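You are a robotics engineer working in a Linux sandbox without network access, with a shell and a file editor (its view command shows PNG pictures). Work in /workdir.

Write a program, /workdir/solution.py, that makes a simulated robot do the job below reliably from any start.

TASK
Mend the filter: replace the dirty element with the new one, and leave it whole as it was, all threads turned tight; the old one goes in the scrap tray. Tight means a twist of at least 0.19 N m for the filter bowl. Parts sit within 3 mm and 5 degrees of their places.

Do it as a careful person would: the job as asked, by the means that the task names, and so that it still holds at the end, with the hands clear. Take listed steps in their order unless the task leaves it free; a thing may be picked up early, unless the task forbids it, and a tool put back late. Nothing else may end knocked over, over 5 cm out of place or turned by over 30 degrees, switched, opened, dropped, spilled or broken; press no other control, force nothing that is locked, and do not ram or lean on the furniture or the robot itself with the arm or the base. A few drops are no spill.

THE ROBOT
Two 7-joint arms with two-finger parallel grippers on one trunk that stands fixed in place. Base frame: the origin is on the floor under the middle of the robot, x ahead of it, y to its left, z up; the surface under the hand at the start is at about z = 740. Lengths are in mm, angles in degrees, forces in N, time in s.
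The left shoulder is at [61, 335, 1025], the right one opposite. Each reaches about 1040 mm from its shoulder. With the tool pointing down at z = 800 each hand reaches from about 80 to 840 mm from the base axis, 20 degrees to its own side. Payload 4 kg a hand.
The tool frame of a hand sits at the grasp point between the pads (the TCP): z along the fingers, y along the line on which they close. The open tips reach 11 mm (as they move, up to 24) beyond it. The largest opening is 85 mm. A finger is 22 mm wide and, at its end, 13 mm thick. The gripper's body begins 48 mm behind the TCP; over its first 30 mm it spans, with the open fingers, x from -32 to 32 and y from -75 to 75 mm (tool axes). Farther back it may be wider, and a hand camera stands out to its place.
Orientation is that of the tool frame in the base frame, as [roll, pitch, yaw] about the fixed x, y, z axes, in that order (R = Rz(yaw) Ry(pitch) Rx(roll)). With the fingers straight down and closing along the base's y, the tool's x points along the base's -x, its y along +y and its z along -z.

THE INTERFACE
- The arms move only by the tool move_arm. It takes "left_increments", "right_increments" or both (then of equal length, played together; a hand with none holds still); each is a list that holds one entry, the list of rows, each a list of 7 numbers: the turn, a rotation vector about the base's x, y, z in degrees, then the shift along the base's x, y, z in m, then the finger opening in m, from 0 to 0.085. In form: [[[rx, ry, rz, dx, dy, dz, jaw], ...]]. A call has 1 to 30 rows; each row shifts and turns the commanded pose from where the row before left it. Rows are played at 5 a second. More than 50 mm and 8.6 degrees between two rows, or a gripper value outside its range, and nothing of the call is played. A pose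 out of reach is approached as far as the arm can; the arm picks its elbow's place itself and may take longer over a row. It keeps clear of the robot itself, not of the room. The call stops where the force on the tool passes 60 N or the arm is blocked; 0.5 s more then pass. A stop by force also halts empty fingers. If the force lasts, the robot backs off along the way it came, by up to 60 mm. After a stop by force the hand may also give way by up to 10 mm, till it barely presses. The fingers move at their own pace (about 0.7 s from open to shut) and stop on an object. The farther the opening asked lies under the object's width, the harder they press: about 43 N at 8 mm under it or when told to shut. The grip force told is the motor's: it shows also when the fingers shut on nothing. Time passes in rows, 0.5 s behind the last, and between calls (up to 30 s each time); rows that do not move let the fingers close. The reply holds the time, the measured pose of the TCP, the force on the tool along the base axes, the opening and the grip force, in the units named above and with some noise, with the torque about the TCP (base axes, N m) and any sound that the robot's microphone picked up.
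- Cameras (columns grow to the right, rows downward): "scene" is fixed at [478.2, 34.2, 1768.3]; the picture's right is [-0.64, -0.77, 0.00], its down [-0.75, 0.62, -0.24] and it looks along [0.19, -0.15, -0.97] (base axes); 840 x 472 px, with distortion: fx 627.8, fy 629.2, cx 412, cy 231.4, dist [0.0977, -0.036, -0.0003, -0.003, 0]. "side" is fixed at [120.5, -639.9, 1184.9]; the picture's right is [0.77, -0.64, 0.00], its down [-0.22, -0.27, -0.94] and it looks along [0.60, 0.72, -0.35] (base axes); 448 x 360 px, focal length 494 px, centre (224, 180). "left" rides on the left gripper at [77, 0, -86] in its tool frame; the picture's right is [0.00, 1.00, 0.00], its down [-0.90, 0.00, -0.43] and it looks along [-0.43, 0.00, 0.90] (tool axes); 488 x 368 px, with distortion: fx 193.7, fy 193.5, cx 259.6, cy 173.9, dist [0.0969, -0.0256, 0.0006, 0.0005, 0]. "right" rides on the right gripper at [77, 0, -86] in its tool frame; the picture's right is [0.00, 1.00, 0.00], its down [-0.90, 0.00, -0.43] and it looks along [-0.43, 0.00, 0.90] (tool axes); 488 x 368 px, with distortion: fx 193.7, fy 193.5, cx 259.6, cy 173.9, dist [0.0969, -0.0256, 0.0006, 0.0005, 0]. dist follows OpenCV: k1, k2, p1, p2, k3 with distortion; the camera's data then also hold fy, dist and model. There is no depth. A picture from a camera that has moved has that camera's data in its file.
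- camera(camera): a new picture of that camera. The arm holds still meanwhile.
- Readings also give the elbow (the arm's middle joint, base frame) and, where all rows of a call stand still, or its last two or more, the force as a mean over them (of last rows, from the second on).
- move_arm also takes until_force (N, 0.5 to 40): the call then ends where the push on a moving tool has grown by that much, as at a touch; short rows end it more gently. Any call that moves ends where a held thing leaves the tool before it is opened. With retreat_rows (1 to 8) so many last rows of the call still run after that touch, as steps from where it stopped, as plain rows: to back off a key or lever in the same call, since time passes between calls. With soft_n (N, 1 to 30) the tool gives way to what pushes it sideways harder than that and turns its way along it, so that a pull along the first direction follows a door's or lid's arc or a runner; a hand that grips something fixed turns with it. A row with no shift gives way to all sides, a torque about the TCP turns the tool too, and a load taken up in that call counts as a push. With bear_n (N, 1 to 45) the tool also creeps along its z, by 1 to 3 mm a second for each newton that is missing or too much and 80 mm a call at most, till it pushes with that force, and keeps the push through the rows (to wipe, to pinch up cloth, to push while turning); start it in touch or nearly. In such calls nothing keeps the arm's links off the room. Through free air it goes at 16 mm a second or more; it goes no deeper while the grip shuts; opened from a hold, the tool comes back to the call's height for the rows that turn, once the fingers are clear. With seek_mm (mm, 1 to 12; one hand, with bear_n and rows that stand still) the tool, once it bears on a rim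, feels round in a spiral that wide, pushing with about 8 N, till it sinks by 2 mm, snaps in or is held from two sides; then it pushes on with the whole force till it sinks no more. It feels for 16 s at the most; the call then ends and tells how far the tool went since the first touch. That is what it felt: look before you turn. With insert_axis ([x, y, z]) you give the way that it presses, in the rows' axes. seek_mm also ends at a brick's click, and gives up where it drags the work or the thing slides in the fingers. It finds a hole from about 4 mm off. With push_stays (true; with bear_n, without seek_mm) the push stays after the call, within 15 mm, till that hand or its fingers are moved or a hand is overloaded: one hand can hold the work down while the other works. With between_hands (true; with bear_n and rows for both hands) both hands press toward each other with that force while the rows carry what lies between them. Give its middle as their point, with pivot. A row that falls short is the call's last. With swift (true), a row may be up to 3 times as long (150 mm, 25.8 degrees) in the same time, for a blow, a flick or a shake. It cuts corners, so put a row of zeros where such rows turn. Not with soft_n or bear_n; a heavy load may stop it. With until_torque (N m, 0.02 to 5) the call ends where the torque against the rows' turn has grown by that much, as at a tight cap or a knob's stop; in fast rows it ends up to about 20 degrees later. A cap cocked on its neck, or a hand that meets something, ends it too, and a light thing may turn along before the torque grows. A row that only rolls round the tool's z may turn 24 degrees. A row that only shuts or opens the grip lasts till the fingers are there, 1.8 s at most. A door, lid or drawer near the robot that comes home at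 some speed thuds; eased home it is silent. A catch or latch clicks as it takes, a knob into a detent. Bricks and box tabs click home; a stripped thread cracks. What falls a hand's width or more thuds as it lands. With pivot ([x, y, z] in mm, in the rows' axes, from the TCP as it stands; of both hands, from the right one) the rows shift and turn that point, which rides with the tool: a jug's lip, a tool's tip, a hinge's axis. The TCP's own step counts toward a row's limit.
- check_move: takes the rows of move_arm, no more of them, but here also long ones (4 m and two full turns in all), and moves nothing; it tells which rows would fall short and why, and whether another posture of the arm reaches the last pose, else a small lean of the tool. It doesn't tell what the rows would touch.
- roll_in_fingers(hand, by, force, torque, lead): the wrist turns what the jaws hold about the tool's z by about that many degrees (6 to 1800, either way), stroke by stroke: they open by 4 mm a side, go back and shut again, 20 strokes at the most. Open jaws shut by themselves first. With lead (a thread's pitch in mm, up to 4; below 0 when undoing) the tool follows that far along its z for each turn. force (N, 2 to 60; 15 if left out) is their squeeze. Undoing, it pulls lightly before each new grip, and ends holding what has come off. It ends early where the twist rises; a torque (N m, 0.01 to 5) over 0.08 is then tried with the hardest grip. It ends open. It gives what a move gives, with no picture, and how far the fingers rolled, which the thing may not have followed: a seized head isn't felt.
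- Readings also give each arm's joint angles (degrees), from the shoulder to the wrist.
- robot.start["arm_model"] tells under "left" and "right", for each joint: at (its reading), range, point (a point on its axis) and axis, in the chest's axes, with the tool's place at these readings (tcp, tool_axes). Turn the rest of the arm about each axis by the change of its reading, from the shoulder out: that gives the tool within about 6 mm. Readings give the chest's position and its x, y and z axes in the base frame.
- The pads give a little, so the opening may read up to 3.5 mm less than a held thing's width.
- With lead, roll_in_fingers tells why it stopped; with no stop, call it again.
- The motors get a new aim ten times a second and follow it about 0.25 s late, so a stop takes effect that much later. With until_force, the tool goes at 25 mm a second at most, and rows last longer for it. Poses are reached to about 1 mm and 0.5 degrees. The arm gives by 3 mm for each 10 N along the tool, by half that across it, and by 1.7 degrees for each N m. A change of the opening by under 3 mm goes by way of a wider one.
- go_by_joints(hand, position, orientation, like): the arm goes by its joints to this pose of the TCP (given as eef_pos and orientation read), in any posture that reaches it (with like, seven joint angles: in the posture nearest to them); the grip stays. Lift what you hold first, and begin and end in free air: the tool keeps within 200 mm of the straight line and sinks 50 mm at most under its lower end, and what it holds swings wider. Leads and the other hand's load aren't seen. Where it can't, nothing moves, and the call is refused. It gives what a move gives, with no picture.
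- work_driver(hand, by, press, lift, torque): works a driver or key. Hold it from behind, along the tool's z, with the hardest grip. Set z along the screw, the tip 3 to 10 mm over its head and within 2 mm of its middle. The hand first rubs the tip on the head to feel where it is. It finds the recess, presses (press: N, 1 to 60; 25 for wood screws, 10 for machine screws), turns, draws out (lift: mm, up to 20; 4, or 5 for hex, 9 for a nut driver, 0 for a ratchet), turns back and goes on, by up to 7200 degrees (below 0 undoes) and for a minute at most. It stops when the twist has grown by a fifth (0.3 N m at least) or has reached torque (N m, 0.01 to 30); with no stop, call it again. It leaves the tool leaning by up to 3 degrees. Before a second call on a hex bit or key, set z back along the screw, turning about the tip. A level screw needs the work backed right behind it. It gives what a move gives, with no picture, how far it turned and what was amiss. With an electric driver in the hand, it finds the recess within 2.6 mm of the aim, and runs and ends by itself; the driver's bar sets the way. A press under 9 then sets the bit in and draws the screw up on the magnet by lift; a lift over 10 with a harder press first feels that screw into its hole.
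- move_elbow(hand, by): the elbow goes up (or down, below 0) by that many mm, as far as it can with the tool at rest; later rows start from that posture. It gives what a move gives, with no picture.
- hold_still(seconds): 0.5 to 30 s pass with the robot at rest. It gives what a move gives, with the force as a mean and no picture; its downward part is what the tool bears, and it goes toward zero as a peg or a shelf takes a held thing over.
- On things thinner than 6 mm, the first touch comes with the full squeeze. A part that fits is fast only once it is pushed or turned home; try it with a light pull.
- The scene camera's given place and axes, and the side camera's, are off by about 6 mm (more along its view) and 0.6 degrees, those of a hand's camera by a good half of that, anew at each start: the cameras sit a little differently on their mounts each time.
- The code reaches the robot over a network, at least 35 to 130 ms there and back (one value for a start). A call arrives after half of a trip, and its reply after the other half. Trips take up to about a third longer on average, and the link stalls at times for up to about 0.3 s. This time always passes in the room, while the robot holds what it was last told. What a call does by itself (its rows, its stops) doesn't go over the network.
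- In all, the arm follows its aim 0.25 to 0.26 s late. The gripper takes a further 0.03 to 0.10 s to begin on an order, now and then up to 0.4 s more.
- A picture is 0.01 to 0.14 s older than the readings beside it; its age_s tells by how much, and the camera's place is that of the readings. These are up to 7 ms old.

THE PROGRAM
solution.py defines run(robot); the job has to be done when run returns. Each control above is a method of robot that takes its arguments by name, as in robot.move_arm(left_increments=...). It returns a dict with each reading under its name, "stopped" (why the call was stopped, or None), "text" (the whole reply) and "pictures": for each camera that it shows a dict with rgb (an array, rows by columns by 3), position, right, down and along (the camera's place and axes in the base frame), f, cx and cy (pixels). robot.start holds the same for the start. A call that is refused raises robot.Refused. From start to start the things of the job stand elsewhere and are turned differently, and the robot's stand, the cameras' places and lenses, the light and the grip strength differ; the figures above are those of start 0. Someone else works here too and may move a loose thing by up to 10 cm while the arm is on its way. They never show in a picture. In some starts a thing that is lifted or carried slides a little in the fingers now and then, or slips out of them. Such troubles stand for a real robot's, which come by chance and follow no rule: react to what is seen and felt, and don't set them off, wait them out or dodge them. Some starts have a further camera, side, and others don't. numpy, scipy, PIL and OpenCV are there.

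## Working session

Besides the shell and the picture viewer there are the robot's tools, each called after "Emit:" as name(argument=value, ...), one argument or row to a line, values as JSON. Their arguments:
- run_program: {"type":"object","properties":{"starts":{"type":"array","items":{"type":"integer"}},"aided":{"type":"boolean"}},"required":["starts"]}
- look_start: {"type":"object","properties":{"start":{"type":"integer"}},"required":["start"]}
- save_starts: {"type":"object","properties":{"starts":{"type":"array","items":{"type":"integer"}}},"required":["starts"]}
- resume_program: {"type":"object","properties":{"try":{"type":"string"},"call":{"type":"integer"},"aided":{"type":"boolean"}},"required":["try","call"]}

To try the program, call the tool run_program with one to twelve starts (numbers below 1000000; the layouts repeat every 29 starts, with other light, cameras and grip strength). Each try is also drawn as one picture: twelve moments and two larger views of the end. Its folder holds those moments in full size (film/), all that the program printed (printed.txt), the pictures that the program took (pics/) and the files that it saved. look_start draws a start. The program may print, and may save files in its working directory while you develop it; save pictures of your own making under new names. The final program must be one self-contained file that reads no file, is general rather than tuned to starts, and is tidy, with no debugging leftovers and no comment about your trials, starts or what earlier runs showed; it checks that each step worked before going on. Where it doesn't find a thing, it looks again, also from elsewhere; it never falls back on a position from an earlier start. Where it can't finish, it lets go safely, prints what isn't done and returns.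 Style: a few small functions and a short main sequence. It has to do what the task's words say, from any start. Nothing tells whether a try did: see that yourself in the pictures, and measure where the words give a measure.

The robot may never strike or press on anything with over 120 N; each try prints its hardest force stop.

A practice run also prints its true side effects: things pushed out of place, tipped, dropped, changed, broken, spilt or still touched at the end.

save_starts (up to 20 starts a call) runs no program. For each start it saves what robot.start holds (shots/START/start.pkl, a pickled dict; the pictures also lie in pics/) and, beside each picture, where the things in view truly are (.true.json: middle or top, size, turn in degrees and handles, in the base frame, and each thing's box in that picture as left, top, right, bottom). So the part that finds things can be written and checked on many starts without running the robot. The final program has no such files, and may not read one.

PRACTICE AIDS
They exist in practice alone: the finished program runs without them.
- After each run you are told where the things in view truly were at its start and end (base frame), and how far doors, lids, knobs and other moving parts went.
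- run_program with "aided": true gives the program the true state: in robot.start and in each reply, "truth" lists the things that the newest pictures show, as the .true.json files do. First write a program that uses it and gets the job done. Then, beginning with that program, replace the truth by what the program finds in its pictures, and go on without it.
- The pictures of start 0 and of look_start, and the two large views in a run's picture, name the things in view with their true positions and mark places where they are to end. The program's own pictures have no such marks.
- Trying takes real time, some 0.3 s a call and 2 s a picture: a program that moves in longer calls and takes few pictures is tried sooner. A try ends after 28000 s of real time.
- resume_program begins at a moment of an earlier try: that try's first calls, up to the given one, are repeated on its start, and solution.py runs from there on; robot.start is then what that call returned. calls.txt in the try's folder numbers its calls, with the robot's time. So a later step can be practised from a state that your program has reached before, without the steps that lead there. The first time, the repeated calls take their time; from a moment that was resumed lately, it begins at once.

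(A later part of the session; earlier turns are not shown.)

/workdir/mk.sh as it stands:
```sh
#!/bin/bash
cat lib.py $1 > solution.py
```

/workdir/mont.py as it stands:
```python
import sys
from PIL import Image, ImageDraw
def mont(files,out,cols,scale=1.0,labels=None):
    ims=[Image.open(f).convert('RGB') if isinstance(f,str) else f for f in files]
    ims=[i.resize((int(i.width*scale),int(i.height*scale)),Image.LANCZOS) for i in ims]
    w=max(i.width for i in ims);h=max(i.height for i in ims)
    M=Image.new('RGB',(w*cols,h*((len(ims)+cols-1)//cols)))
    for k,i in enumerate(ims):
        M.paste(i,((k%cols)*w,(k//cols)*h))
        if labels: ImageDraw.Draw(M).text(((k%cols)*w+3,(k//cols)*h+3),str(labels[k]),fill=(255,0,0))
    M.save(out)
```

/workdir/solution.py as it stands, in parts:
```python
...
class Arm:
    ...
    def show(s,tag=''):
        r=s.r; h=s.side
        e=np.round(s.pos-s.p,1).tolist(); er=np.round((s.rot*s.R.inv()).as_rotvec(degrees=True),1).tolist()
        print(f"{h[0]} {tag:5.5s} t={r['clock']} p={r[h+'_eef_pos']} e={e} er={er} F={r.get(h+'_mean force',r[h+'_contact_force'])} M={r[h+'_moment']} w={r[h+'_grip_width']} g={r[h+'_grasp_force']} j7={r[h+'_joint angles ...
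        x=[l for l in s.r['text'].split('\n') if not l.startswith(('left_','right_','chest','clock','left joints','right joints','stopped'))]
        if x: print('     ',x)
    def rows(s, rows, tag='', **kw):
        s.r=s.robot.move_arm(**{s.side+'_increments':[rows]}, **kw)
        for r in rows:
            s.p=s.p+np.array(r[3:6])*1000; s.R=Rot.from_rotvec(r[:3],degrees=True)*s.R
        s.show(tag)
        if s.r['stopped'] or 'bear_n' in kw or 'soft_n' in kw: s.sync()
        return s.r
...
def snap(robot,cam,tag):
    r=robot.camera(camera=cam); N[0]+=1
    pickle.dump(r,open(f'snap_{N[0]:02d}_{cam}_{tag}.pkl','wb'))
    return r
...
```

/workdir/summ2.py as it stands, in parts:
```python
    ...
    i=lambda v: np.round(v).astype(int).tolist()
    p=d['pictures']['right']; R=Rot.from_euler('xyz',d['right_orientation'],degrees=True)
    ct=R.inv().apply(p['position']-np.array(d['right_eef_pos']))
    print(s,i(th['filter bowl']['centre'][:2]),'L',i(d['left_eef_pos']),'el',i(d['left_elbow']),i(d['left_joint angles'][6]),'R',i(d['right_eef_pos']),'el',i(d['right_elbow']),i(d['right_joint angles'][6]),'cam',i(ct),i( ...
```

```bash
cd /workdir; cat > lib.py <<'E'
import numpy as np, cv2, pickle
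from scipy.spatial.transform import Rotation as Rot
LOG=open('log.txt','w',buffering=1)
def log(*a): print(*a,file=LOG)
def down(yaw=0.0, lean=0.0):
    return Rot.from_euler('z', yaw, degrees=True)*Rot.from_euler('y', -lean, degrees=True)*Rot.from_euler('xyz',[180,0,180],degrees=True)
class Arm:
    def __init__(s, robot, side):
        s.robot=robot; s.side=side; s.r=robot.start; s.jaw=85; s.sign=1 if side=='left' else -1
        s.shoulder=np.array([61,335*s.sign,1025.])
    def g(s,k): return np.array(s.r[s.side+'_'+k],float)
    @property
    def pos(s): return s.g('eef_pos')
    @property
    def rot(s): return Rot.from_euler('xyz', s.g('orientation'), degrees=True)
    @property
    def force(s): return s.g('mean force') if s.side+'_mean force' in s.r else s.g('contact_force')
    def bearing(s,p): return np.degrees(np.arctan2(p[1]-s.shoulder[1],p[0]-s.shoulder[0]))
    def yaw_for(s,p,twist): return s.bearing(p)+s.sign*twist
    @property
    def yaw(s):
        y=s.rot.apply([0,1,0]); a=np.degrees(np.arctan2(-y[0],y[1]))
        guess=s.yaw_for(s.pos,180-s.g('joint angles')[6])
        return a+360*round((guess-a)/360)
    @property
    def lean(s):
        m=(Rot.from_euler('z',-s.yaw,degrees=True)*s.rot).apply([0,0,1]); return np.degrees(np.arctan2(m[0],-m[2]))
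    def show(s,tag=''):
        r=s.r; h=s.side
        z=s.rot.apply([0,0,1])
        log(f"{h[0]} {tag:5.5s} t={r['clock']} p={r[h+'_eef_pos']} y={s.yaw:.1f} tl={np.round(np.degrees(np.arcsin(z[:2])),1).tolist()} F={np.round(s.force,1).tolist()} M={r[h+'_moment']} w={r[h+'_grip_width']} g={r[h+'_grasp_force']} j7={r[h+'_joint angles'][6]:.0f} el={r[h+'_elbow'][1]:.0f} {(r['stopped'] or '')[:110]}".replace(', ',','))
        x=[l for l in s.r['text'].split('\n') if not l.startswith(('left_','right_','chest','clock','left joints','right joints','stopped','stops so'))]
        if x: log('     ',x)
    def rows(s, rows, tag='', **kw):
        rows=[[float(x) for x in r] for r in rows]
        for i in range(0,len(rows),30):
            s.r=s.robot.move_arm(**{s.side+'_increments':[rows[i:i+30]]}, **kw); s.show(tag)
            if s.r['stopped']: break
        return s.r['stopped']
    def by(s, d=(0,0,0), rv=(0,0,0), jaw=None, step=40., rstep=8., n=None, tail=2, tag='by', **kw):
        if jaw is not None: s.jaw=jaw
        d=np.array(d,float); rv=np.array(rv,float)
        n=n or max(1,int(np.ceil(max(np.linalg.norm(d)/step, np.linalg.norm(rv)/rstep))))
        return s.rows([[*(rv/n),*(d/n/1000),s.jaw/1000]]*n+[[0]*6+[s.jaw/1000]]*tail,tag,**kw)
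    def to(s,p,yaw=None,lean=None,jaw=None,step=40.,tag='to',**kw):
        if jaw is not None: s.jaw=jaw
        y0,l0=s.yaw,s.lean
        yaw=y0 if yaw is None else yaw; lean=l0 if lean is None else lean
        d=np.array(p)-s.pos
        n=int(max(1,np.ceil(np.linalg.norm(d)/step),np.ceil(np.hypot(yaw-y0,lean-l0)/7.5)))
        Rs=[s.rot]+[down(y0+(yaw-y0)*k/n,l0+(lean-l0)*k/n) for k in range(1,n+1)]
        rows=[[*(b*a.inv()).as_rotvec(degrees=True),*(d/n/1000),s.jaw/1000] for a,b in zip(Rs,Rs[1:])]
        return s.rows(rows+[[0]*6+[s.jaw/1000]]*2,tag,**kw)
    def fine(s,p,yaw,lean,**kw):
        for i in range(3):
            s.to(p,yaw,lean,**kw)
            if np.linalg.norm(s.pos-p)<0.5: break
    def call(s,name,**kw):
        s.r=getattr(s.robot,name)(**kw); s.show(name)
        return s.r
def truth(r):
    return {t['name']:t for t in r['truth'] if 'centre' in t}
N=[0]
def snap(robot,cam,tag):
    r=robot.camera(camera=cam); N[0]+=1
    pickle.dump(r,open(f'snap_{N[0]:02d}_{cam}_{tag}.pkl','wb'))
    return r
def tr(robot,cam='scene',r=None):
    r=r or robot.camera(camera=cam); T=truth(r)
    log('   TRUTH',str({k[:5]:(v['centre'],v['yaw'],v['tilt']) for k,v in T.items() if k[0] in 'nfds'}).replace('.0','').replace(', ',',')); return T
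def unscrew(robot,H,c,z=830):
    a=H.yaw_for(c,50); b=H.yaw_for(c,290); lo,hi=min(a,b),max(a,b)
    for i in range(8):
        H.to([c[0],c[1],z],lo,0,jaw=66,step=15)
        H.fine(np.array([c[0],c[1],z]),lo,0)
        H.by(jaw=0)
        H.by([0,0,2*240/360],[0,0,240],rstep=16)
        st=H.by([0,0,4],step=1,until_force=5,tail=0)
        tr(robot,H.side)
        if not st: return
        H.by(jaw=66)
E
cat > e5.py <<'E'
def run(robot):
    T=truth(robot.start)
    c=np.array(T['filter bowl']['centre']); n=np.array(T['new element']['centre']); t=np.array(T['scrap tray']['centre'])
    R=Arm(robot,'right'); L=Arm(robot,'left')
    p=[300,260,1100]; L.to(p,L.yaw_for(p,80),0)
    R.to([c[0],c[1],920],R.yaw_for(c,290),0)
    unscrew(robot,R,c)
    R.by([0,0,70],step=10)
    tr(robot,r=snap(robot,'right','bowl_up'))
    R.to([c[0]-100,c[1]-200,R.pos[2]],0,0)
    R.by([0,0,-100],step=15)
    R.by([0,0,-40],step=3,until_force=4)
    R.by()
    R.by(jaw=85)
    R.by([0,0,100],step=25)
    tr(robot,r=snap(robot,'right','bowl_table'))
    R.to([c[0],c[1],890],0,20)
    snap(robot,'right','dirty')
    R.to([c[0],c[1],828],0,20,jaw=55,step=15)
    snap(robot,'right','dirty_around')
    R.by(jaw=0)
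    snap(robot,'right','dirty_grip')
    for i in range(3):
        R.by([0,0,3])
    R.by([0,0,45],step=10)
    tr(robot,r=snap(robot,'right','dirty_up'))
    R.to([t[0],t[1],880],25,20)
    R.by([0,0,-70],step=20)
    R.by([0,0,-30],step=3,until_force=4)
    R.by(jaw=55)
    R.by([0,0,100],step=25)
    tr(robot,r=snap(robot,'right','tray'))
    R.to([c[0],c[1],850],0,20,jaw=85)
    snap(robot,'right','spigot')
    snap(robot,'side','spigot')
    R.to([c[0],c[1],850],0,0)
    snap(robot,'right','spigot')
    R.to([n[0],n[1],850],0,0)
    snap(robot,'right','new')
    R.fine(np.array([n[0],n[1],788]),0,0,jaw=55,step=15)
    R.by(jaw=0)
    R.by([0,0,90],step=15)
    tr(robot,r=snap(robot,'right','new_up'))
    R.fine(np.array([c[0],c[1],878]),0,0)
    tr(robot,r=snap(robot,'right','new_over'))
    R.by([0,0,-60],step=3,until_force=5)
    R.by()
    tr(robot,r=snap(robot,'right','new_on'))
E
./mk.sh e5.py
```

```text
(no output)
```

Emit:
run_program(
  starts=[4],
  aided=true,
)

```text
start 4: the program ran to its end; ended at 167 s after 93 calls; force stops 0; side effects: af new is still touched; picture: runs/007_start4/film.png
truly, at the start (base frame, mm): new element middle [637.0, -134.0, 771.0], turned -27.0 degrees; filter bowl middle [585.0, -40.0, 824.0], turned -90.0 degrees; dirty element middle [585.0, -40.0, 811.0], turned -90.0 degrees; scrap tray top [595.0, 200.0, 744.0], turned -90.0 degrees; scrap tray middle [595.0, 200.0, 757.0], turned -90.0 degrees; leaflet middle [897.0, -49.0, 873.0], turned -84.0 degrees
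truly, at the end (base frame, mm): new element middle [585.0, -40.0, 811.0], turned -27.0 degrees; filter bowl middle [486.0, -240.0, 783.0], turned 51.0 degrees; dirty element middle [595.0, 200.0, 775.0], turned -66.0 degrees; scrap tray top [595.0, 200.0, 744.0], turned -90.0 degrees; scrap tray middle [595.0, 200.0, 757.0], turned -90.0 degrees; leaflet middle [897.0, -49.0, 873.0], turned -84.0 degrees
```

```bash
cd /workdir; cat runs/007_start4/log.txt | cut -c1-230
```

```text
l to    t=2.8 p=[300.6,260.0,1099.5] y=62.4 tl=[0.0,-0.1] F=[0.1,0.3,-0.0] M=[0.01,-0.01,-0.01] w=85.3 g=0.1 j7=108 el=320 
r to    t=9.4 p=[575.7,-60.3,932.4] y=-223.7 tl=[0.1,-0.1] F=[0.6,-0.6,0.1] M=[-0.02,0.0,-0.03] w=85.2 g=0.1 j7=-67 el=-184 
r to    t=11.4 p=[586.7,-39.1,920.0] y=-260.9 tl=[-0.2,0.2] F=[0.1,-0.2,-0.3] M=[-0.01,0.01,-0.03] w=85.2 g=0.0 j7=-102 el=-155 
r to    t=13.9 p=[584.1,-39.4,829.0] y=-260.4 tl=[0.1,-0.2] F=[0.0,-0.1,-0.3] M=[-0.01,-0.01,0.01] w=66.5 g=0.0 j7=-100 el=-138 
r to    t=15.1 p=[585.3,-40.0,830.5] y=-260.4 tl=[0.1,-0.2] F=[-0.4,-0.2,0.1] M=[-0.03,0.03,0.0] w=66.5 g=0.0 j7=-100 el=-138 
r to    t=16.3 p=[585.4,-40.0,830.4] y=-260.9 tl=[-0.3,0.1] F=[0.0,-0.3,0.0] M=[0.0,0.03,0.0] w=65.9 g=0.1 j7=-100 el=-142 
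r to    t=17.5 p=[585.3,-40.5,830.0] y=-260.5 tl=[0.1,0.2] F=[-0.1,-0.2,-0.0] M=[0.0,0.01,0.01] w=66.2 g=0.0 j7=-100 el=-140 
r by    t=19.1 p=[585.1,-40.5,830.1] y=-260.5 tl=[0.1,0.1] F=[-0.1,0.0,0.2] M=[-0.05,0.01,0.03] w=51.7 g=27.1 j7=-100 el=-139 
r by    t=23.8 p=[584.6,-39.8,831.6] y=-20.2 tl=[0.1,-0.1] F=[-2.6,0.1,0.8] M=[0.06,0.08,-0.04] w=51.7 g=26.5 j7=104 el=-292 
r by    t=25.3 p=[584.6,-39.8,831.6] y=-20.5 tl=[0.1,-0.1] F=[0.7,0.2,-0.4] M=[0.06,0.12,0.06] w=51.7 g=26.0 j7=103 el=-290 stopped in row 4 (right hand): the force on the tool changed by as much as was asked; the commanded pose n
   TRUTH {'new e': ([637,-134,771],-27,0),'filte': ([585,-40,825],150,0),'dirty': ([585,-40,811],-90,0),'scrap': ([595,200,757],-90,0)}
r by    t=26.9 p=[585.5,-39.1,831.6] y=-20.5 tl=[0.1,-0.1] F=[-0.2,-0.2,0.0] M=[0.04,0.0,0.01] w=65.4 g=0.0 j7=104 el=-290 
r to    t=33.5 p=[584.8,-41.2,831.2] y=-239.1 tl=[-0.0,-0.0] F=[-0.1,-0.2,0.2] M=[0.03,-0.01,0.03] w=65.4 g=0.1 j7=-88 el=-184 
r to    t=35.1 p=[585.4,-40.0,831.7] y=-260.9 tl=[-0.0,-0.0] F=[-0.0,-0.3,-0.0] M=[-0.01,0.0,0.01] w=65.4 g=0.0 j7=-107 el=-168 
r to    t=36.3 p=[585.2,-40.0,829.4] y=-260.8 tl=[0.0,0.0] F=[-0.2,-0.0,-0.2] M=[-0.01,-0.02,0.01] w=65.4 g=0.1 j7=-107 el=-168 
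r to    t=37.5 p=[585.2,-39.9,829.5] y=-260.3 tl=[-0.0,-0.0] F=[-0.3,-0.2,-0.1] M=[-0.01,0.0,-0.01] w=65.4 g=0.0 j7=-106 el=-168 
r to    t=38.8 p=[584.1,-40.4,830.7] y=-260.8 tl=[0.0,0.0] F=[-0.2,0.1,0.2] M=[0.0,-0.03,-0.02] w=65.4 g=0.0 j7=-107 el=-165 
r by    t=40.2 p=[585.1,-40.6,830.9] y=-260.9 tl=[0.2,0.0] F=[1.2,-0.0,1.1] M=[-0.03,0.06,-0.02] w=51.7 g=26.7 j7=-107 el=-165 
r by    t=44.9 p=[584.7,-39.9,832.3] y=-20.6 tl=[0.1,-0.1] F=[0.5,-0.5,0.1] M=[-0.02,-0.12,0.03] w=51.7 g=26.5 j7=98 el=-314 
r by    t=46.3 p=[584.7,-39.9,832.3] y=-20.7 tl=[0.1,-0.1] F=[0.4,-0.4,-1.5] M=[0.03,-0.11,0.05] w=51.7 g=26.6 j7=98 el=-314 stopped in row 4 (right hand): the force on the tool changed by as much as was asked; the commanded pose 
   TRUTH {'new e': ([637,-134,771],-27,0),'filte': ([585,-40,826],30,0),'dirty': ([585,-40,811],-90,0),'scrap': ([595,200,757],-90,0)}
r by    t=47.9 p=[584.7,-39.9,832.3] y=-20.7 tl=[0.1,-0.1] F=[-0.0,-0.2,-0.1] M=[0.0,0.01,-0.01] w=65.8 g=0.0 j7=98 el=-314 
r to    t=54.5 p=[584.0,-40.2,829.5] y=-246.0 tl=[0.1,0.3] F=[-0.6,0.2,0.2] M=[-0.04,0.02,0.03] w=65.8 g=0.2 j7=-105 el=-220 
r to    t=55.9 p=[584.5,-39.9,829.5] y=-260.7 tl=[0.1,0.2] F=[0.1,0.4,-0.1] M=[-0.01,0.02,0.0] w=65.8 g=0.2 j7=-118 el=-214 
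r to    t=57.1 p=[585.4,-40.3,829.4] y=-260.7 tl=[0.1,0.2] F=[0.0,0.1,-0.1] M=[0.01,-0.04,0.0] w=65.8 g=0.1 j7=-118 el=-218 
r to    t=58.4 p=[585.5,-40.3,830.4] y=-260.7 tl=[-0.1,-0.3] F=[0.2,0.2,0.2] M=[-0.02,0.01,0.0] w=65.8 g=0.1 j7=-118 el=-212 
r to    t=59.6 p=[584.9,-39.2,830.0] y=-260.7 tl=[0.1,0.2] F=[0.1,0.0,-0.1] M=[-0.01,0.01,0.01] w=65.8 g=0.0 j7=-118 el=-219 
r by    t=61.2 p=[584.8,-39.1,829.4] y=-260.7 tl=[0.1,0.2] F=[0.8,1.4,-0.1] M=[-0.01,0.04,-0.01] w=51.8 g=26.5 j7=-118 el=-212 
r by    t=66.1 p=[585.9,-40.4,830.9] y=-20.6 tl=[0.2,-0.2] F=[2.6,-0.8,-1.8] M=[-0.06,-0.16,0.0] w=51.8 g=26.4 j7=95 el=-322 
r by    t=67.8 p=[585.9,-40.4,830.9] y=-20.5 tl=[0.2,-0.2] F=[2.4,-1.8,-0.2] M=[-0.01,0.02,0.03] w=51.8 g=26.3 j7=95 el=-320 stopped in row 4 (right hand): the force on the tool changed by as much as was asked; the commanded pose 
   TRUTH {'new e': ([637,-134,771],-27,0),'filte': ([585,-40,828],-90,0),'dirty': ([585,-40,811],-90,0),'scrap': ([595,200,757],-90,0)}
r by    t=69.4 p=[584.0,-39.6,830.7] y=-20.5 tl=[0.2,-0.2] F=[0.3,-0.2,-0.2] M=[0.01,0.05,0.02] w=65.5 g=0.1 j7=95 el=-323 
r to    t=76.0 p=[584.2,-39.1,831.1] y=-239.2 tl=[0.2,-0.3] F=[-0.4,-0.2,0.0] M=[-0.02,0.01,0.02] w=65.5 g=0.0 j7=-107 el=-254 
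r to    t=77.6 p=[583.7,-39.4,830.2] y=-260.6 tl=[-0.0,-0.3] F=[0.0,0.3,-0.0] M=[0.0,-0.02,0.03] w=65.5 g=0.0 j7=-125 el=-241 
r to    t=78.8 p=[584.6,-39.8,830.1] y=-260.5 tl=[-0.0,-0.3] F=[0.2,-0.2,-0.0] M=[-0.01,0.0,-0.04] w=65.5 g=0.1 j7=-125 el=-241 
r by    t=80.5 p=[585.0,-40.3,830.2] y=-260.7 tl=[0.1,0.0] F=[-0.1,0.0,0.1] M=[0.02,-0.03,-0.03] w=51.6 g=26.5 j7=-125 el=-242 
r by    t=85.5 p=[585.0,-39.9,831.6] y=-20.7 tl=[-0.3,0.0] F=[-2.1,1.8,-0.2] M=[0.04,0.0,-0.04] w=51.6 g=26.9 j7=95 el=-324 
r by    t=87.0 p=[585.0,-39.9,831.6] y=-20.5 tl=[-0.3,0.0] F=[0.7,0.6,0.2] M=[-0.07,-0.02,0.03] w=51.6 g=26.5 j7=95 el=-322 stopped in row 4 (right hand): the force on the tool changed by as much as was asked; the commanded pose n
   TRUTH {'new e': ([637,-134,771],-27,0),'filte': ([585,-40,829],150,0),'dirty': ([585,-40,811],-90,0),'scrap': ([595,200,757],-90,0)}
r by    t=88.6 p=[585.8,-40.2,831.6] y=-20.5 tl=[-0.3,0.0] F=[-0.0,0.4,-0.1] M=[-0.04,0.02,-0.01] w=66.0 g=0.0 j7=95 el=-322 
r to    t=95.2 p=[585.0,-39.7,831.6] y=-239.1 tl=[-0.2,0.3] F=[-0.9,0.6,0.2] M=[-0.01,0.0,-0.03] w=65.5 g=0.0 j7=-107 el=-262 
r to    t=96.9 p=[585.8,-40.3,831.4] y=-260.9 tl=[-0.0,0.3] F=[0.2,0.1,-0.2] M=[-0.01,0.0,0.01] w=65.5 g=0.1 j7=-126 el=-245 
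r to    t=98.2 p=[584.8,-40.0,830.3] y=-260.9 tl=[-0.0,0.3] F=[-0.0,0.0,-0.3] M=[0.0,-0.03,0.0] w=65.5 g=0.1 j7=-126 el=-247 
r by    t=99.6 p=[585.1,-39.9,830.8] y=-260.9 tl=[-0.3,-0.0] F=[-0.5,-0.0,1.5] M=[0.0,0.01,-0.01] w=51.7 g=26.6 j7=-126 el=-246 
r by    t=104.5 p=[584.7,-40.0,831.5] y=-20.8 tl=[0.1,-0.1] F=[0.3,-0.2,-0.0] M=[-0.02,0.0,0.02] w=51.7 g=27.0 j7=94 el=-324 
r by    t=106.0 p=[584.0,-41.0,835.9] y=-20.8 tl=[0.2,-0.2] F=[0.5,-1.0,-0.8] M=[0.02,-0.02,0.01] w=51.7 g=26.7 j7=94 el=-322 
   TRUTH {'new e': ([637,-134,771],-27,0),'filte': ([584,-41,834],30,0),'dirty': ([585,-40,811],-90,0),'scrap': ([595,200,757],-90,0)}
r by    t=108.5 p=[583.4,-39.7,905.9] y=-20.8 tl=[0.1,-0.1] F=[-0.1,0.1,-0.5] M=[0.02,0.0,-0.01] w=51.7 g=27.3 j7=97 el=-317 
   TRUTH {'new e': ([637,-134,771],-27,0),'filte': ([583,-40,904],30,0),'dirty': ([585,-40,811],-90,0),'scrap': ([595,200,757],-90,0)}
r to    t=110.9 p=[485.4,-241.7,906.4] y=0.2 tl=[-0.3,0.3] F=[-0.4,-0.2,-0.6] M=[0.01,-0.02,-0.02] w=51.7 g=27.0 j7=114 el=-530 
r by    t=113.3 p=[486.0,-240.4,806.1] y=0.1 tl=[-0.0,0.1] F=[0.3,-0.2,-1.0] M=[-0.03,0.01,0.03] w=51.7 g=26.3 j7=108 el=-535 
r by    t=115.7 p=[485.6,-240.2,785.3] y=0.1 tl=[-0.0,0.1] F=[-0.4,-0.9,1.0] M=[0.01,0.01,-0.02] w=51.7 g=26.6 j7=107 el=-536 stopped in row 9 (right hand): the force on the tool changed by as much as was asked; the commanded pose
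r by    t=117.0 p=[485.7,-240.1,785.3] y=0.1 tl=[-0.0,0.2] F=[0.1,-0.3,0.2] M=[0.06,0.03,-0.03] w=51.7 g=26.8 j7=107 el=-534 
r by    t=118.6 p=[485.7,-240.1,785.3] y=0.1 tl=[-0.0,0.2] F=[0.0,-0.1,0.0] M=[-0.03,-0.01,0.02] w=84.8 g=0.0 j7=107 el=-534 
r by    t=120.4 p=[486.6,-239.6,886.1] y=0.1 tl=[-0.0,0.2] F=[-0.1,-0.2,0.5] M=[0.0,0.04,0.0] w=84.8 g=0.0 j7=113 el=-527 
   TRUTH {'new e': ([637,-134,771],-27,0),'filte': ([486,-240,783],51,0),'dirty': ([585,-40,811],-90,0)}
r to    t=122.7 p=[583.1,-41.5,888.8] y=-0.2 tl=[19.8,-0.2] F=[0.5,0.7,-0.4] M=[0.02,-0.01,0.04] w=84.8 g=0.1 j7=96 el=-345 
r to    t=124.8 p=[586.4,-40.0,828.1] y=0.3 tl=[20.0,0.3] F=[-0.0,0.5,-0.2] M=[-0.01,0.01,0.01] w=54.8 g=0.1 j7=92 el=-345 
r by    t=126.6 p=[586.3,-39.6,828.4] y=0.3 tl=[20.1,0.3] F=[0.2,-0.5,0.1] M=[-0.01,0.0,0.01] w=30.6 g=26.6 j7=92 el=-341 
r by    t=128.1 p=[586.4,-39.5,831.5] y=0.3 tl=[20.1,0.3] F=[-0.0,-0.2,-0.3] M=[0.03,0.01,0.0] w=30.6 g=26.8 j7=92 el=-342 
r by    t=129.3 p=[586.1,-39.6,834.7] y=0.3 tl=[20.1,0.3] F=[0.0,0.1,-0.2] M=[0.01,0.0,-0.03] w=30.6 g=27.0 j7=92 el=-342 
r by    t=130.5 p=[586.5,-39.5,837.3] y=0.3 tl=[20.1,0.3] F=[0.1,0.2,-0.2] M=[-0.05,0.02,-0.01] w=30.6 g=26.6 j7=92 el=-343 
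r by    t=132.5 p=[586.1,-38.8,882.6] y=0.3 tl=[20.1,0.3] F=[-0.0,0.2,-0.2] M=[-0.02,0.0,-0.04] w=30.6 g=26.8 j7=96 el=-343 
   TRUTH {'new e': ([637,-134,771],-27,0),'filte': ([486,-240,783],51,0),'dirty': ([585,-39,865],-90,0),'scrap': ([595,200,757],-90,0)}
r to    t=134.8 p=[595.2,199.3,880.2] y=24.8 tl=[18.1,8.2] F=[0.3,0.9,-0.0] M=[-0.01,0.02,-0.02] w=30.6 g=26.6 j7=129 el=-150 
r by    t=136.6 p=[595.5,199.5,810.3] y=24.7 tl=[18.1,8.2] F=[0.1,-0.1,-0.4] M=[0.01,-0.01,-0.05] w=30.6 g=27.0 j7=125 el=-150 
r by    t=138.9 p=[595.9,200.5,792.3] y=24.7 tl=[18.1,8.1] F=[0.2,0.2,0.4] M=[0.0,0.02,0.05] w=30.6 g=27.0 j7=125 el=-149 stopped in row 8 (right hand): the force on the tool changed by as much as was asked; the commanded pose now
r by    t=140.5 p=[595.9,200.5,792.4] y=24.7 tl=[18.1,8.2] F=[0.0,0.2,0.0] M=[0.0,0.01,-0.02] w=54.8 g=0.1 j7=124 el=-149 
r by    t=142.3 p=[595.3,199.9,893.1] y=24.7 tl=[18.1,8.2] F=[-0.6,-0.3,0.2] M=[-0.04,0.01,0.0] w=54.8 g=0.1 j7=130 el=-147 
   TRUTH {'new e': ([637,-134,771],-27,0),'filte': ([486,-240,783],51,0),'dirty': ([595,200,775],-66,0),'scrap': ([595,200,757],-90,0)}
r to    t=144.9 p=[585.5,-40.7,849.8] y=0.3 tl=[20.2,0.1] F=[-0.2,-0.5,-0.1] M=[-0.01,0.01,-0.03] w=84.8 g=0.0 j7=94 el=-342 
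r to    t=146.8 p=[584.7,-39.3,849.5] y=-0.0 tl=[-0.3,0.1] F=[0.2,-0.1,0.1] M=[-0.01,0.02,0.01] w=84.8 g=0.1 j7=116 el=-326 
r to    t=148.5 p=[636.0,-135.1,850.4] y=-0.1 tl=[-0.1,0.0] F=[0.1,-0.4,0.1] M=[0.01,-0.06,0.02] w=84.8 g=0.0 j7=126 el=-389 
r to    t=150.7 p=[637.6,-134.0,787.8] y=-0.1 tl=[0.2,-0.3] F=[-0.0,0.1,-0.0] M=[0.04,-0.01,0.0] w=54.8 g=0.1 j7=124 el=-392 
r to    t=151.9 p=[636.3,-134.8,788.1] y=-0.1 tl=[-0.2,-0.1] F=[-0.3,0.3,-0.1] M=[-0.03,-0.01,0.01] w=54.8 g=0.1 j7=125 el=-393 
r to    t=153.1 p=[636.8,-132.7,787.7] y=0.4 tl=[-0.1,0.4] F=[-0.1,-0.2,-0.3] M=[-0.05,-0.03,0.0] w=54.8 g=0.0 j7=125 el=-393 
r by    t=154.8 p=[637.0,-133.0,787.8] y=0.4 tl=[0.3,0.2] F=[-0.2,0.2,-0.2] M=[-0.02,0.02,0.0] w=30.6 g=26.7 j7=125 el=-394 
r by    t=157.0 p=[638.3,-132.6,878.7] y=0.4 tl=[0.3,0.2] F=[-0.0,0.1,0.2] M=[0.04,0.01,0.0] w=30.6 g=27.0 j7=128 el=-384 
   TRUTH {'new e': ([638,-133,862],-27,0),'filte': ([486,-240,783],51,0),'dirty': ([595,200,775],-66,0),'scrap': ([595,200,757],-90,0)}
r to    t=158.7 p=[582.4,-38.6,879.1] y=-0.3 tl=[-0.4,-0.1] F=[-0.2,0.4,0.0] M=[-0.03,-0.01,-0.01] w=30.6 g=26.9 j7=116 el=-322 
r to    t=160.0 p=[585.5,-40.8,877.3] y=-0.3 tl=[0.2,0.2] F=[0.1,0.1,-0.5] M=[-0.02,0.01,-0.01] w=30.6 g=27.0 j7=116 el=-326 
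r to    t=161.2 p=[586.0,-39.8,877.4] y=0.2 tl=[0.1,-0.3] F=[0.2,-0.2,-0.2] M=[0.05,-0.02,0.01] w=30.6 g=26.5 j7=117 el=-322 
   TRUTH {'new e': ([585,-40,860],-27,1),'filte': ([486,-240,783],51,0),'dirty': ([595,200,775],-66,0),'scrap': ([595,200,757],-90,0)}
r by    t=165.7 p=[585.7,-40.5,828.0] y=0.2 tl=[0.2,0.1] F=[-0.9,0.6,1.4] M=[0.08,0.03,0.03] w=30.6 g=27.1 j7=115 el=-327 stopped in row 19 (right hand): the force on the tool changed by as much as was asked; the commanded pose no
r by    t=166.9 p=[585.8,-40.5,828.0] y=0.2 tl=[0.2,0.0] F=[-0.3,0.6,-0.1] M=[0.06,0.0,0.0] w=30.6 g=26.7 j7=115 el=-324 
   TRUTH {'new e': ([585,-40,811],-27,0),'filte': ([486,-240,783],51,0),'dirty': ([595,200,775],-66,0),'scrap': ([595,200,757],-90,0)}
```

```bash
cd /workdir; cat > view.py <<'E'
import sys,glob,pickle,os
from mont import *
def load(f):
    r=pickle.load(open(f,'rb')); return r,next(iter(r['pictures'].values()))
if __name__=='__main__':
    fs=sorted(glob.glob(sys.argv[1]+'/snap_*.pkl'))
    if len(sys.argv)>2: fs=[f for f in fs if int(os.path.basename(f)[5:7]) in eval(sys.argv[2])]
    ims=[Image.fromarray(load(f)[1]['rgb']) for f in fs]
    ims=[i.crop((130,70,390,350)) if i.width==488 else i.crop((100,80,360,360)) for i in ims]
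    mont(ims,'v/a.png',4,1.8,[os.path.basename(f)[5:-4] for f in fs])
E
python3 view.py runs/007_start4 "[1,2,3,4,6,8,9,10,11,12,13,14]"
```

```text
(no output)
```

View /workdir/v/a.png

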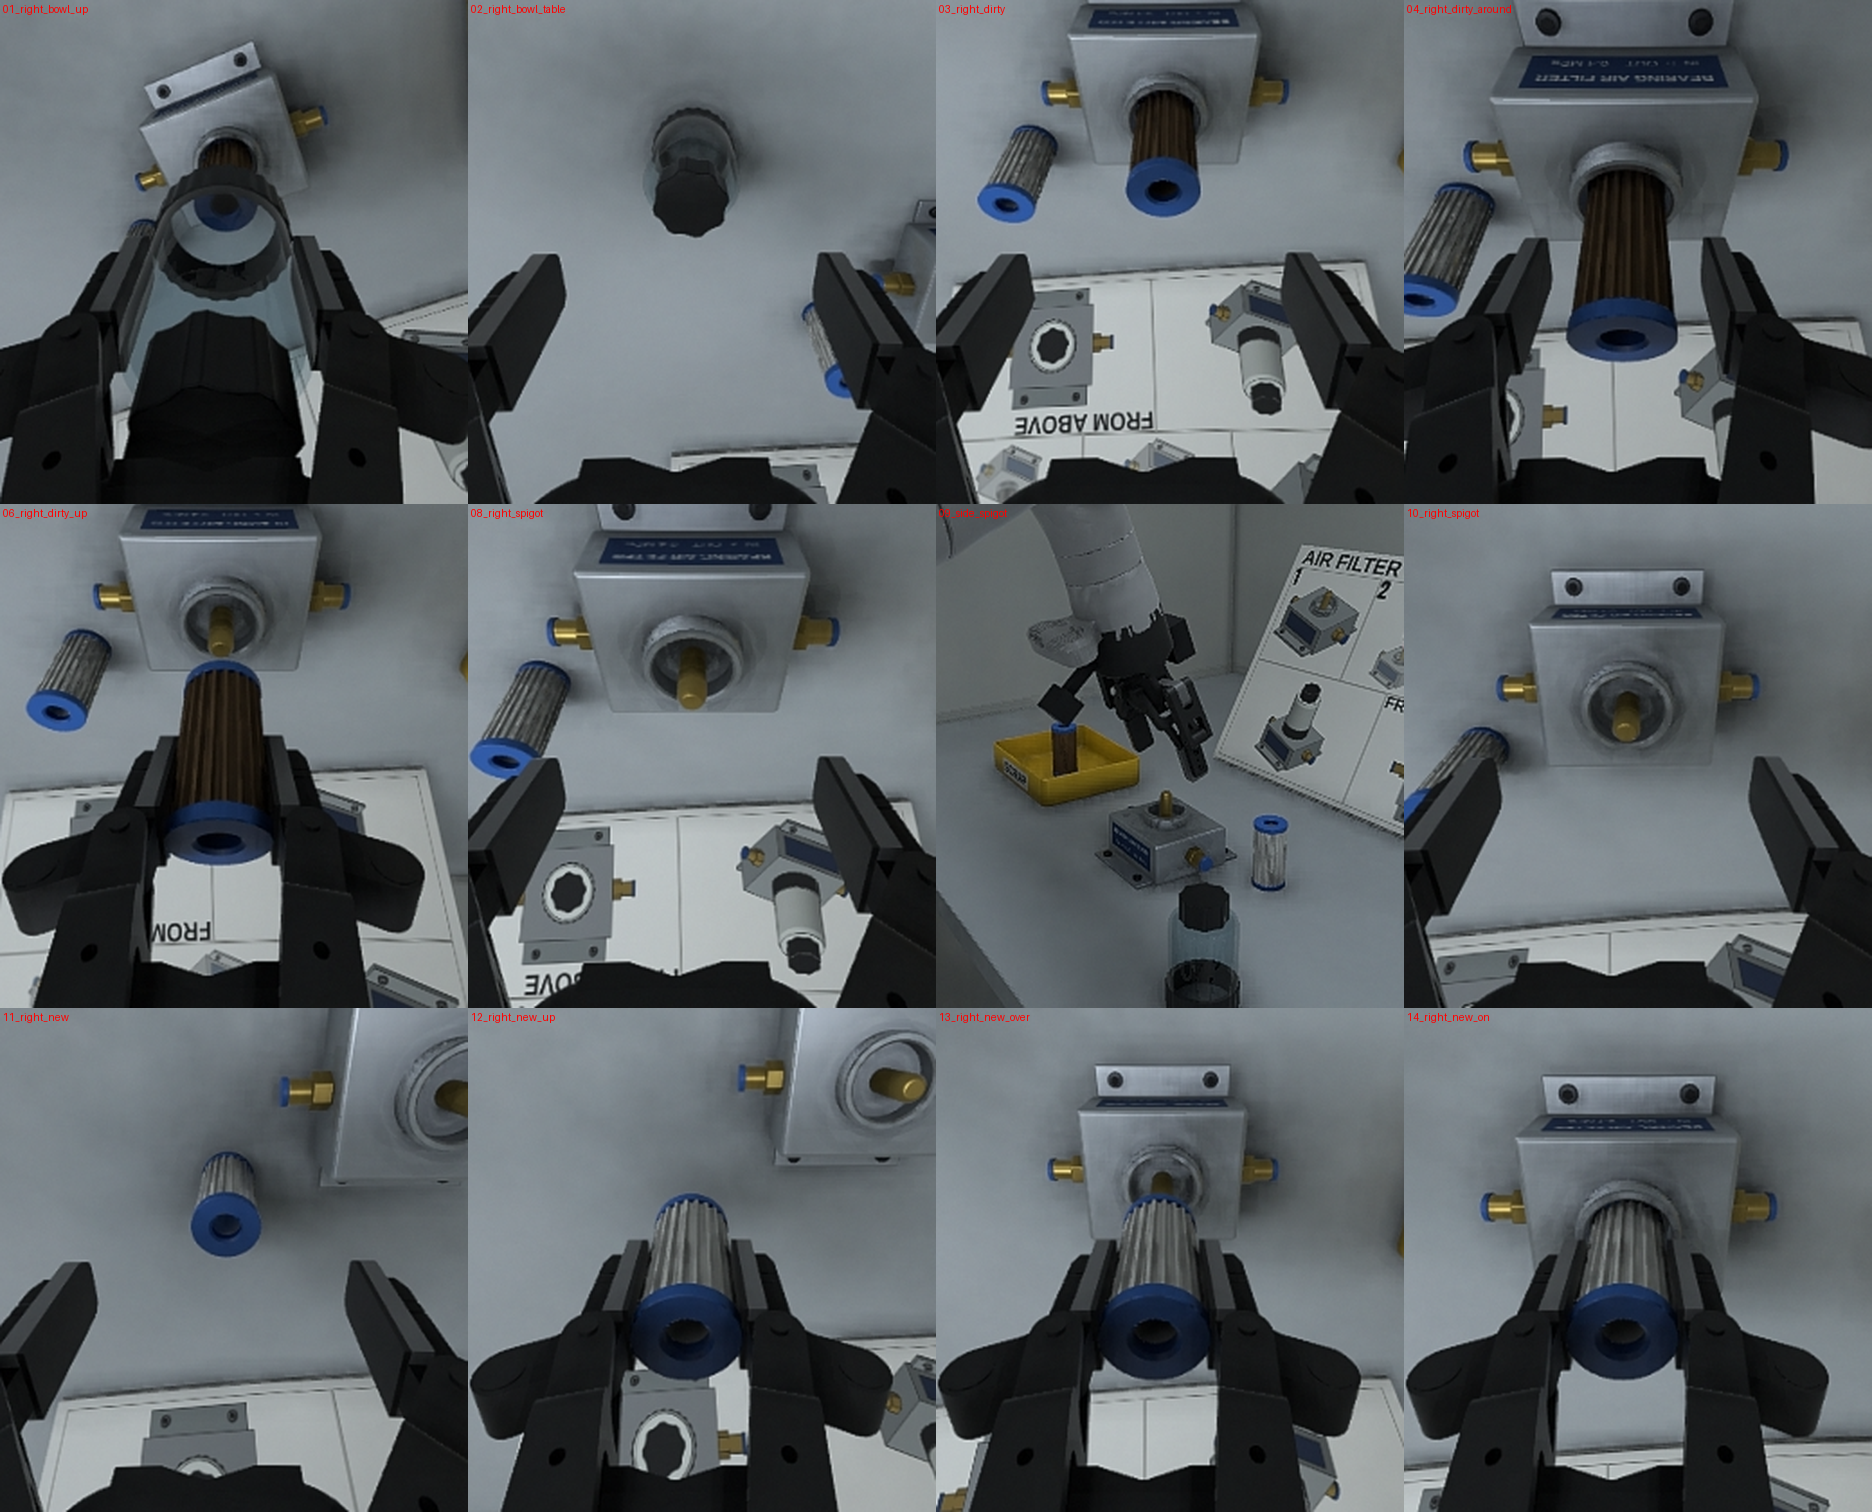

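```bash
cd /workdir; cat > e6.py <<'E'
def run(robot):
    c=np.array([585,-40,824.]); b=np.array([486,-240.,783])
    R=Arm(robot,'right'); R.jaw=0
    def st(tag): print(tag,'dxy',np.round(R.pos[:2]-c[:2],1),'z',R.pos[2],'F',np.round(R.force,1),'M',R.g('moment'),(R.r['stopped'] or '')[:60])
    for d in [(2,0),(3.5,0),(0,3),(-5,0),(0,-5)]:
        R.by([0,0,872-R.pos[2]],step=10)
        R.to([c[0]+d[0],c[1]+d[1],872],0,0); st(f'over {d}')
        R.by([0,0,-50],step=4,until_force=5,tail=0); st('   down')
        if R.pos[2]>832:
            R.by(n=4,tail=0,bear_n=8,seek_mm=7); st('   seek'); print([l for l in R.r['text'].split('\n') if not l.startswith(('left_','right_','chest','clock'))])
        print('   ',tr(robot,'right')['new element'])
    R.by([0,0,872-R.pos[2]],step=10)
    R.to([c[0],c[1],872],0,0)
    R.by([0,0,-50],step=4,until_force=5,tail=0); st('   down')
    R.by(jaw=55); R.by([0,0,70]); snap(robot,'right','seated')
    R.to([b[0],b[1],900],0,0,jaw=85)
    R.to([b[0],b[1],785],0,0,step=20); R.by(jaw=0); R.by([0,0,120],step=20)
    for d in [(0,0),(2,0),(3.5,0),(0,3),(-5,0)]:
        R.by([0,0,900-R.pos[2]],step=10)
        R.to([c[0]+d[0],c[1]+d[1],900],0,0); st(f'over {d}')
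        R.by([0,0,-80],step=4,until_force=5,tail=0); st('   down')
        print('   ',tr(robot,r=snap(robot,'right','bowl_on'))['filter bowl'])
E
./mk.sh e6.py
```

```text
(no output)
```

Emit:
resume_program(
  try="007_start4",
  call=92,
  aided=true,
)

```text
start 4: the program ran to its end; ended at 292 s after 55 calls; force stops 0; side effects: af bowl is still touched; picture: runs/008_start4/film.png
truly, at the start (base frame, mm): new element middle [637.0, -134.0, 771.0], turned -27.0 degrees; filter bowl middle [585.0, -40.0, 824.0], turned -90.0 degrees; dirty element middle [585.0, -40.0, 811.0], turned -90.0 degrees; scrap tray top [595.0, 200.0, 744.0], turned -90.0 degrees; scrap tray middle [595.0, 200.0, 757.0], turned -90.0 degrees; leaflet middle [897.0, -49.0, 873.0], turned -84.0 degrees
truly, at the end (base frame, mm): new element middle [585.0, -40.0, 811.0], turned -27.0 degrees; filter bowl middle [579.0, -39.0, 835.0], turned 49.0 degrees; dirty element middle [595.0, 200.0, 775.0], turned -65.0 degrees; scrap tray top [595.0, 200.0, 744.0], turned -90.0 degrees; scrap tray middle [595.0, 200.0, 757.0], turned -90.0 degrees; leaflet middle [897.0, -49.0, 873.0], turned -84.0 degrees
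 -0.02  0.01] stopped in row 6 (right hand): the force on the tool changed
   seek dxy [ 0.6 -0.3] z 828.2 F [ 0.  -0.2  5.7] M [-0.07  0.03  0.  ] stopped in row 4 (right hand): it sank and bears again, or i
["right joints allow a turn about the tool's z of: [360.0, -60.0]", 'the right tool went since the first touch: [0.2, 5.2, -28.9]', 'stopped in row 4 (right hand): it sank and bears again, or is held from two sides; the commanded pose is now the measured one']
    {'name': 'new element', 'centre': [585.0, -40.0, 811.0], 'size': [31.0, 31.0, 62.0], 'yaw': -27.0, 'tilt': 1, 'foot_top_z': [780.0, 842.0]}
   down dxy [ 0.1 -0.2] z 828.2 F [0.2 2.  1.1] M [-0.01 -0.06 -0.01] stopped in row 13 (right hand): the force on the tool change
over (0, 0) dxy [-0.3  1.3] z 899.7 F [ 0.5  0.4 -0.6] M [0.01 0.01 0.  ] 
   down dxy [0.3 0.2] z 834.1 F [-0.2 -0.3  0.9] M [-0.03 -0.02 -0.01] stopped in row 18 (right hand): the force on the tool change
    {'name': 'filter bowl', 'centre': [585.0, -40.0, 830.0], 'size': [54.0, 54.0, 87.0], 'yaw': 50.0, 'tilt': 0, 'foot_top_z': [786.0, 873.0]}
over (2, 0) dxy [ 1.4 -1.1] z 899.9 F [-0.1  0.1 -0.9] M [ 0.02  0.01 -0.01] 
   down dxy [ 2.8 -0.8] z 838.1 F [-0.5 -0.2 -0.3] M [0.01 0.   0.  ] stopped in row 18 (right hand): the force on the tool change
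    {'name': 'filter bowl', 'centre': [588.0, -41.0, 834.0], 'size': [54.0, 54.0, 87.0], 'yaw': 49.0, 'tilt': 1, 'foot_top_z': [789.0, 878.0]}
over (3.5, 0) dxy [ 3.8 -0.1] z 900.1 F [-0.1 -0.4 -0.8] M [0.   0.02 0.  ] 
   down dxy [ 3.9 -1. ] z 838.0 F [-0.4 -0.8 -0.2] M [0.01 0.02 0.  ] stopped in row 18 (right hand): the force on the tool change
    {'name': 'filter bowl', 'centre': [589.0, -41.0, 834.0], 'size': [54.0, 54.0, 87.0], 'yaw': 49.0, 'tilt': 2, 'foot_top_z': [789.0, 878.0]}
over (0, 3) dxy [-0.5  3.3] z 900.3 F [-0.3  0.1 -0.7] M [0.   0.01 0.  ] 
   down dxy [-0.8  2.7] z 839.1 F [0.1 0.1 0.5] M [-0.01 -0.01 -0.02] stopped in row 18 (right hand): the force on the tool change
    {'name': 'filter bowl', 'centre': [584.0, -37.0, 835.0], 'size': [54.0, 54.0, 87.0], 'yaw': 49.0, 'tilt': 1, 'foot_top_z': [791.0, 879.0]}
over (-5, 0) dxy [-5.  -0.1] z 899.7 F [-0.3  0.1 -0.8] M [0.01 0.03 0.  ] 
   down dxy [-5.3  0.8] z 838.9 F [ 0.8 -0.4 -0.1] M [ 0.   -0.02 -0.03] stopped in row 18 (right hand): the force on the tool change
    {'name': 'filter bowl', 'centre': [580.0, -39.0, 835.0], 'size': [54.0, 54.0, 87.0], 'yaw': 49.0, 'tilt': 0, 'foot_top_z': [791.0, 878.0]}
```

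```bash
cd /workdir; head -24 runs/008_start4/printed.txt | sed "s/'name': //;s/'size.*'tilt'/tilt/" | cut -c1-260
```

```text
over (2, 0) dxy [ 2.  -0.2] z 872.2 F [ 0.1  0.1 -0.1] M [ 0.   -0.03 -0.04] 
   down dxy [2.4 0.2] z 854.2 F [-1.4 -0.2  1.6] M [-0.03  0.07  0.  ] stopped in row 7 (right hand): the force on the tool changed
   seek dxy [ 0.8 -0.6] z 828.4 F [-2.2 -0.9  5.7] M [ 0.    0.02 -0.01] stopped in row 4 (right hand): it sank and bears again, or i
["right joints allow a turn about the tool's z of: [360.0, -60.0]", 'the right tool went since the first touch: [-0.5, -0.8, -0.2]', 'stopped in row 4 (right hand): it sank and bears again, or is held from two sides; the commanded pose is now the measured one'
    {'new element', 'centre': [585.0, -40.0, 811.0], tilt: 1, 'foot_top_z': [780.0, 843.0]}
over (3.5, 0) dxy [3.8 0.2] z 871.6 F [ 0.2 -0.1  0.1] M [-0.02  0.04  0.  ] 
   down dxy [ 3.8 -0.1] z 856.0 F [ 0.4 -0.7 -0.1] M [ 0.   -0.03 -0.03] stopped in row 7 (right hand): the force on the tool changed
   seek dxy [-0.2 -0.6] z 828.4 F [-3.  -0.8  4.7] M [ 0.    0.02 -0.01] stopped in row 4 (right hand): it sank and bears again, or i
["right joints allow a turn about the tool's z of: [360.0, -60.0]", 'the right tool went since the first touch: [-1.4, -0.5, -0.4]', 'stopped in row 4 (right hand): it sank and bears again, or is held from two sides; the commanded pose is now the measured one'
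    {'new element', 'centre': [585.0, -40.0, 811.0], tilt: 1, 'foot_top_z': [780.0, 842.0]}
over (0, 3) dxy [-0.1  2.7] z 871.5 F [-0.1 -0.1 -0.4] M [0.03 0.   0.02] 
   down dxy [0.7 1.2] z 853.7 F [-0.5 -1.4  0.4] M [-0.08  0.02  0.02] stopped in row 7 (right hand): the force on the tool changed
   seek dxy [0.1 0.2] z 828.1 F [-0.2 -1.7  2.5] M [-0.09  0.02 -0.01] stopped in row 4 (right hand): it sank and bears again, or i
["right joints allow a turn about the tool's z of: [360.0, -60.0]", 'the right tool went since the first touch: [-0.6, -0.9, -24.7]', 'stopped in row 4 (right hand): it sank and bears again, or is held from two sides; the commanded pose is now the measured one
    {'new element', 'centre': [585.0, -40.0, 811.0], tilt: 0, 'foot_top_z': [780.0, 842.0]}
over (-5, 0) dxy [-5.3 -0.1] z 871.3 F [-0.1 -0.3 -0.4] M [ 0.   -0.01  0.03] 
   down dxy [-5.1 -1.2] z 857.2 F [ 0.7 -0.8  0.4] M [0.   0.01 0.01] stopped in row 6 (right hand): the force on the tool changed
   seek dxy [ 0.8 -0.2] z 828.2 F [-0.1 -0.1  5.8] M [-0.03 -0.01  0.  ] stopped in row 4 (right hand): it sank and bears again, or i
["right joints allow a turn about the tool's z of: [360.0, -60.0]", 'the right tool went since the first touch: [6.4, 0.9, -28.9]', 'stopped in row 4 (right hand): it sank and bears again, or is held from two sides; the commanded pose is now the measured one']
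    {'new element', 'centre': [585.0, -40.0, 811.0], tilt: 1, 'foot_top_z': [780.0, 842.0]}
over (0, -5) dxy [ 0.3 -5.7] z 872.8 F [-0.  -0.1 -0.3] M [-0.01 -0.05 -0.01] 
   down dxy [ 0.3 -5.7] z 857.1 F [-0.9  0.4  0.3] M [-0.04 -0.02  0.01] stopped in row 6 (right hand): the force on the tool changed
   seek dxy [ 0.6 -0.3] z 828.2 F [ 0.  -0.2  5.7] M [-0.07  0.03  0.  ] stopped in row 4 (right hand): it sank and bears again, or i
["right joints allow a turn about the tool's z of: [360.0, -60.0]", 'the right tool went since the first touch: [0.2, 5.2, -28.9]', 'stopped in row 4 (right hand): it sank and bears again, or is held from two sides; the commanded pose is now the measured one']
```

```bash
cd /workdir; tail -2 runs/008_start4/calls.txt; cat > e7.py <<'E'
def run(robot):
    c=np.array([585,-40,824.])
    R=Arm(robot,'right'); R.jaw=0
    def st(tag): print(tag,'dxy',np.round(R.pos[:2]-c[:2],1),'z',R.pos[2],'yaw %.0f'%R.yaw,'F',np.round(R.force,1),'M',R.g('moment'),(R.r['stopped'] or '')[:70])
    def tb(): 
        b=tr(robot,'right')['filter bowl']; print('    ',b['centre'],b['yaw'],b['tilt'])
    R.by(n=4,tail=0,bear_n=8,seek_mm=7); st('seek'); tb()
    for i in range(8):
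        R.by([0,0,0],[0,0,-240],rstep=12,tail=0,bear_n=5,until_torque=0.15); st('turn'); tb()
        if R.r['stopped']: break
        R.by(jaw=66); 
        R.to([c[0],c[1],830],0,0); R.by(jaw=0)
    for i in range(16):
        R.by([0,0,0],[0,0,-5],n=2); print('%.0f:%.2f'%(R.yaw,R.g('moment')[2]),[l for l in R.r['text'].split('\n') if not l.startswith(('left','right','chest','clock'))] or '',end=' ')
    tb()
E
./mk.sh e7.py
```

```text
146 291.4 s move_arm
147 291.5 s camera
```

Emit:
resume_program(
  try="008_start4",
  call=146,
  aided=true,
)

```text
start 4: the program ran to its end; ended at 399 s after 45 calls; force stops 0; side effects: af bowl is still touched; picture: runs/009_start4/film.png
truly, at the start (base frame, mm): new element middle [637.0, -134.0, 771.0], turned -27.0 degrees; filter bowl middle [585.0, -40.0, 824.0], turned -90.0 degrees; dirty element middle [585.0, -40.0, 811.0], turned -90.0 degrees; scrap tray top [595.0, 200.0, 744.0], turned -90.0 degrees; scrap tray middle [595.0, 200.0, 757.0], turned -90.0 degrees; leaflet middle [897.0, -49.0, 873.0], turned -84.0 degrees
truly, at the end (base frame, mm): new element middle [585.0, -40.0, 811.0], turned -27.0 degrees; filter bowl middle [585.0, -40.0, 824.0], turned 27.0 degrees; dirty element middle [595.0, 200.0, 775.0], turned -65.0 degrees; scrap tray top [595.0, 200.0, 744.0], turned -90.0 degrees; scrap tray middle [595.0, 200.0, 757.0], turned -90.0 degrees; leaflet middle [897.0, -49.0, 873.0], turned -84.0 degrees
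seek dxy [-1.3  0.9] z 833.9 yaw 0 F [ 0.4 -1.1  7.2] M [ 0.01 -0.01 -0.05] stopped in row 4 (right hand): it sank and bears again, or is held fro
     [583.0, -39.0, 831.0] 45.0 2
turn dxy [-0.1 -0.5] z 832.0 yaw -240 F [ 0.1 -2.3  5.4] M [0.03 0.13 0.03] 
     [585.0, -40.0, 828.0] 165.0 0
turn dxy [ 0.7 -1.3] z 825.1 yaw -239 F [-0.1 -4.5  6. ] M [-0.12 -0.06  0.01] 
     [585.0, -40.0, 827.0] -75.0 0
turn dxy [ 0.8 -1.4] z 826.8 yaw -240 F [-1.  -4.1  5.8] M [-0.03 -0.09  0.02] 
     [585.0, -40.0, 826.0] 55.0 0
turn dxy [ 0.5 -0.9] z 826.0 yaw -240 F [ 0.1 -5.1  4.8] M [-0.02  0.1   0.02] 
     [585.0, -40.0, 825.0] 175.0 0
turn dxy [0.5 0.8] z 825.2 yaw -133 F [ 0.3  0.1 -0.3] M [ 0.08  0.   -0.18] stopped in row 12 (right hand): the torque grew by the amount asked; t
     [585.0, -40.0, 824.0] 42.0 0
-137:0.24  -142:0.33  -147:0.33  -151:0.68  -156:0.49  -162:0.30  -167:0.21  -171:0.88  -176:0.78  -181:0.63  -186:0.46  -192:0.36  -197:0.21  -201:0.81  -206:0.75  -212:0.60       [585.0, -40.0, 824.0] 27.0 0
```

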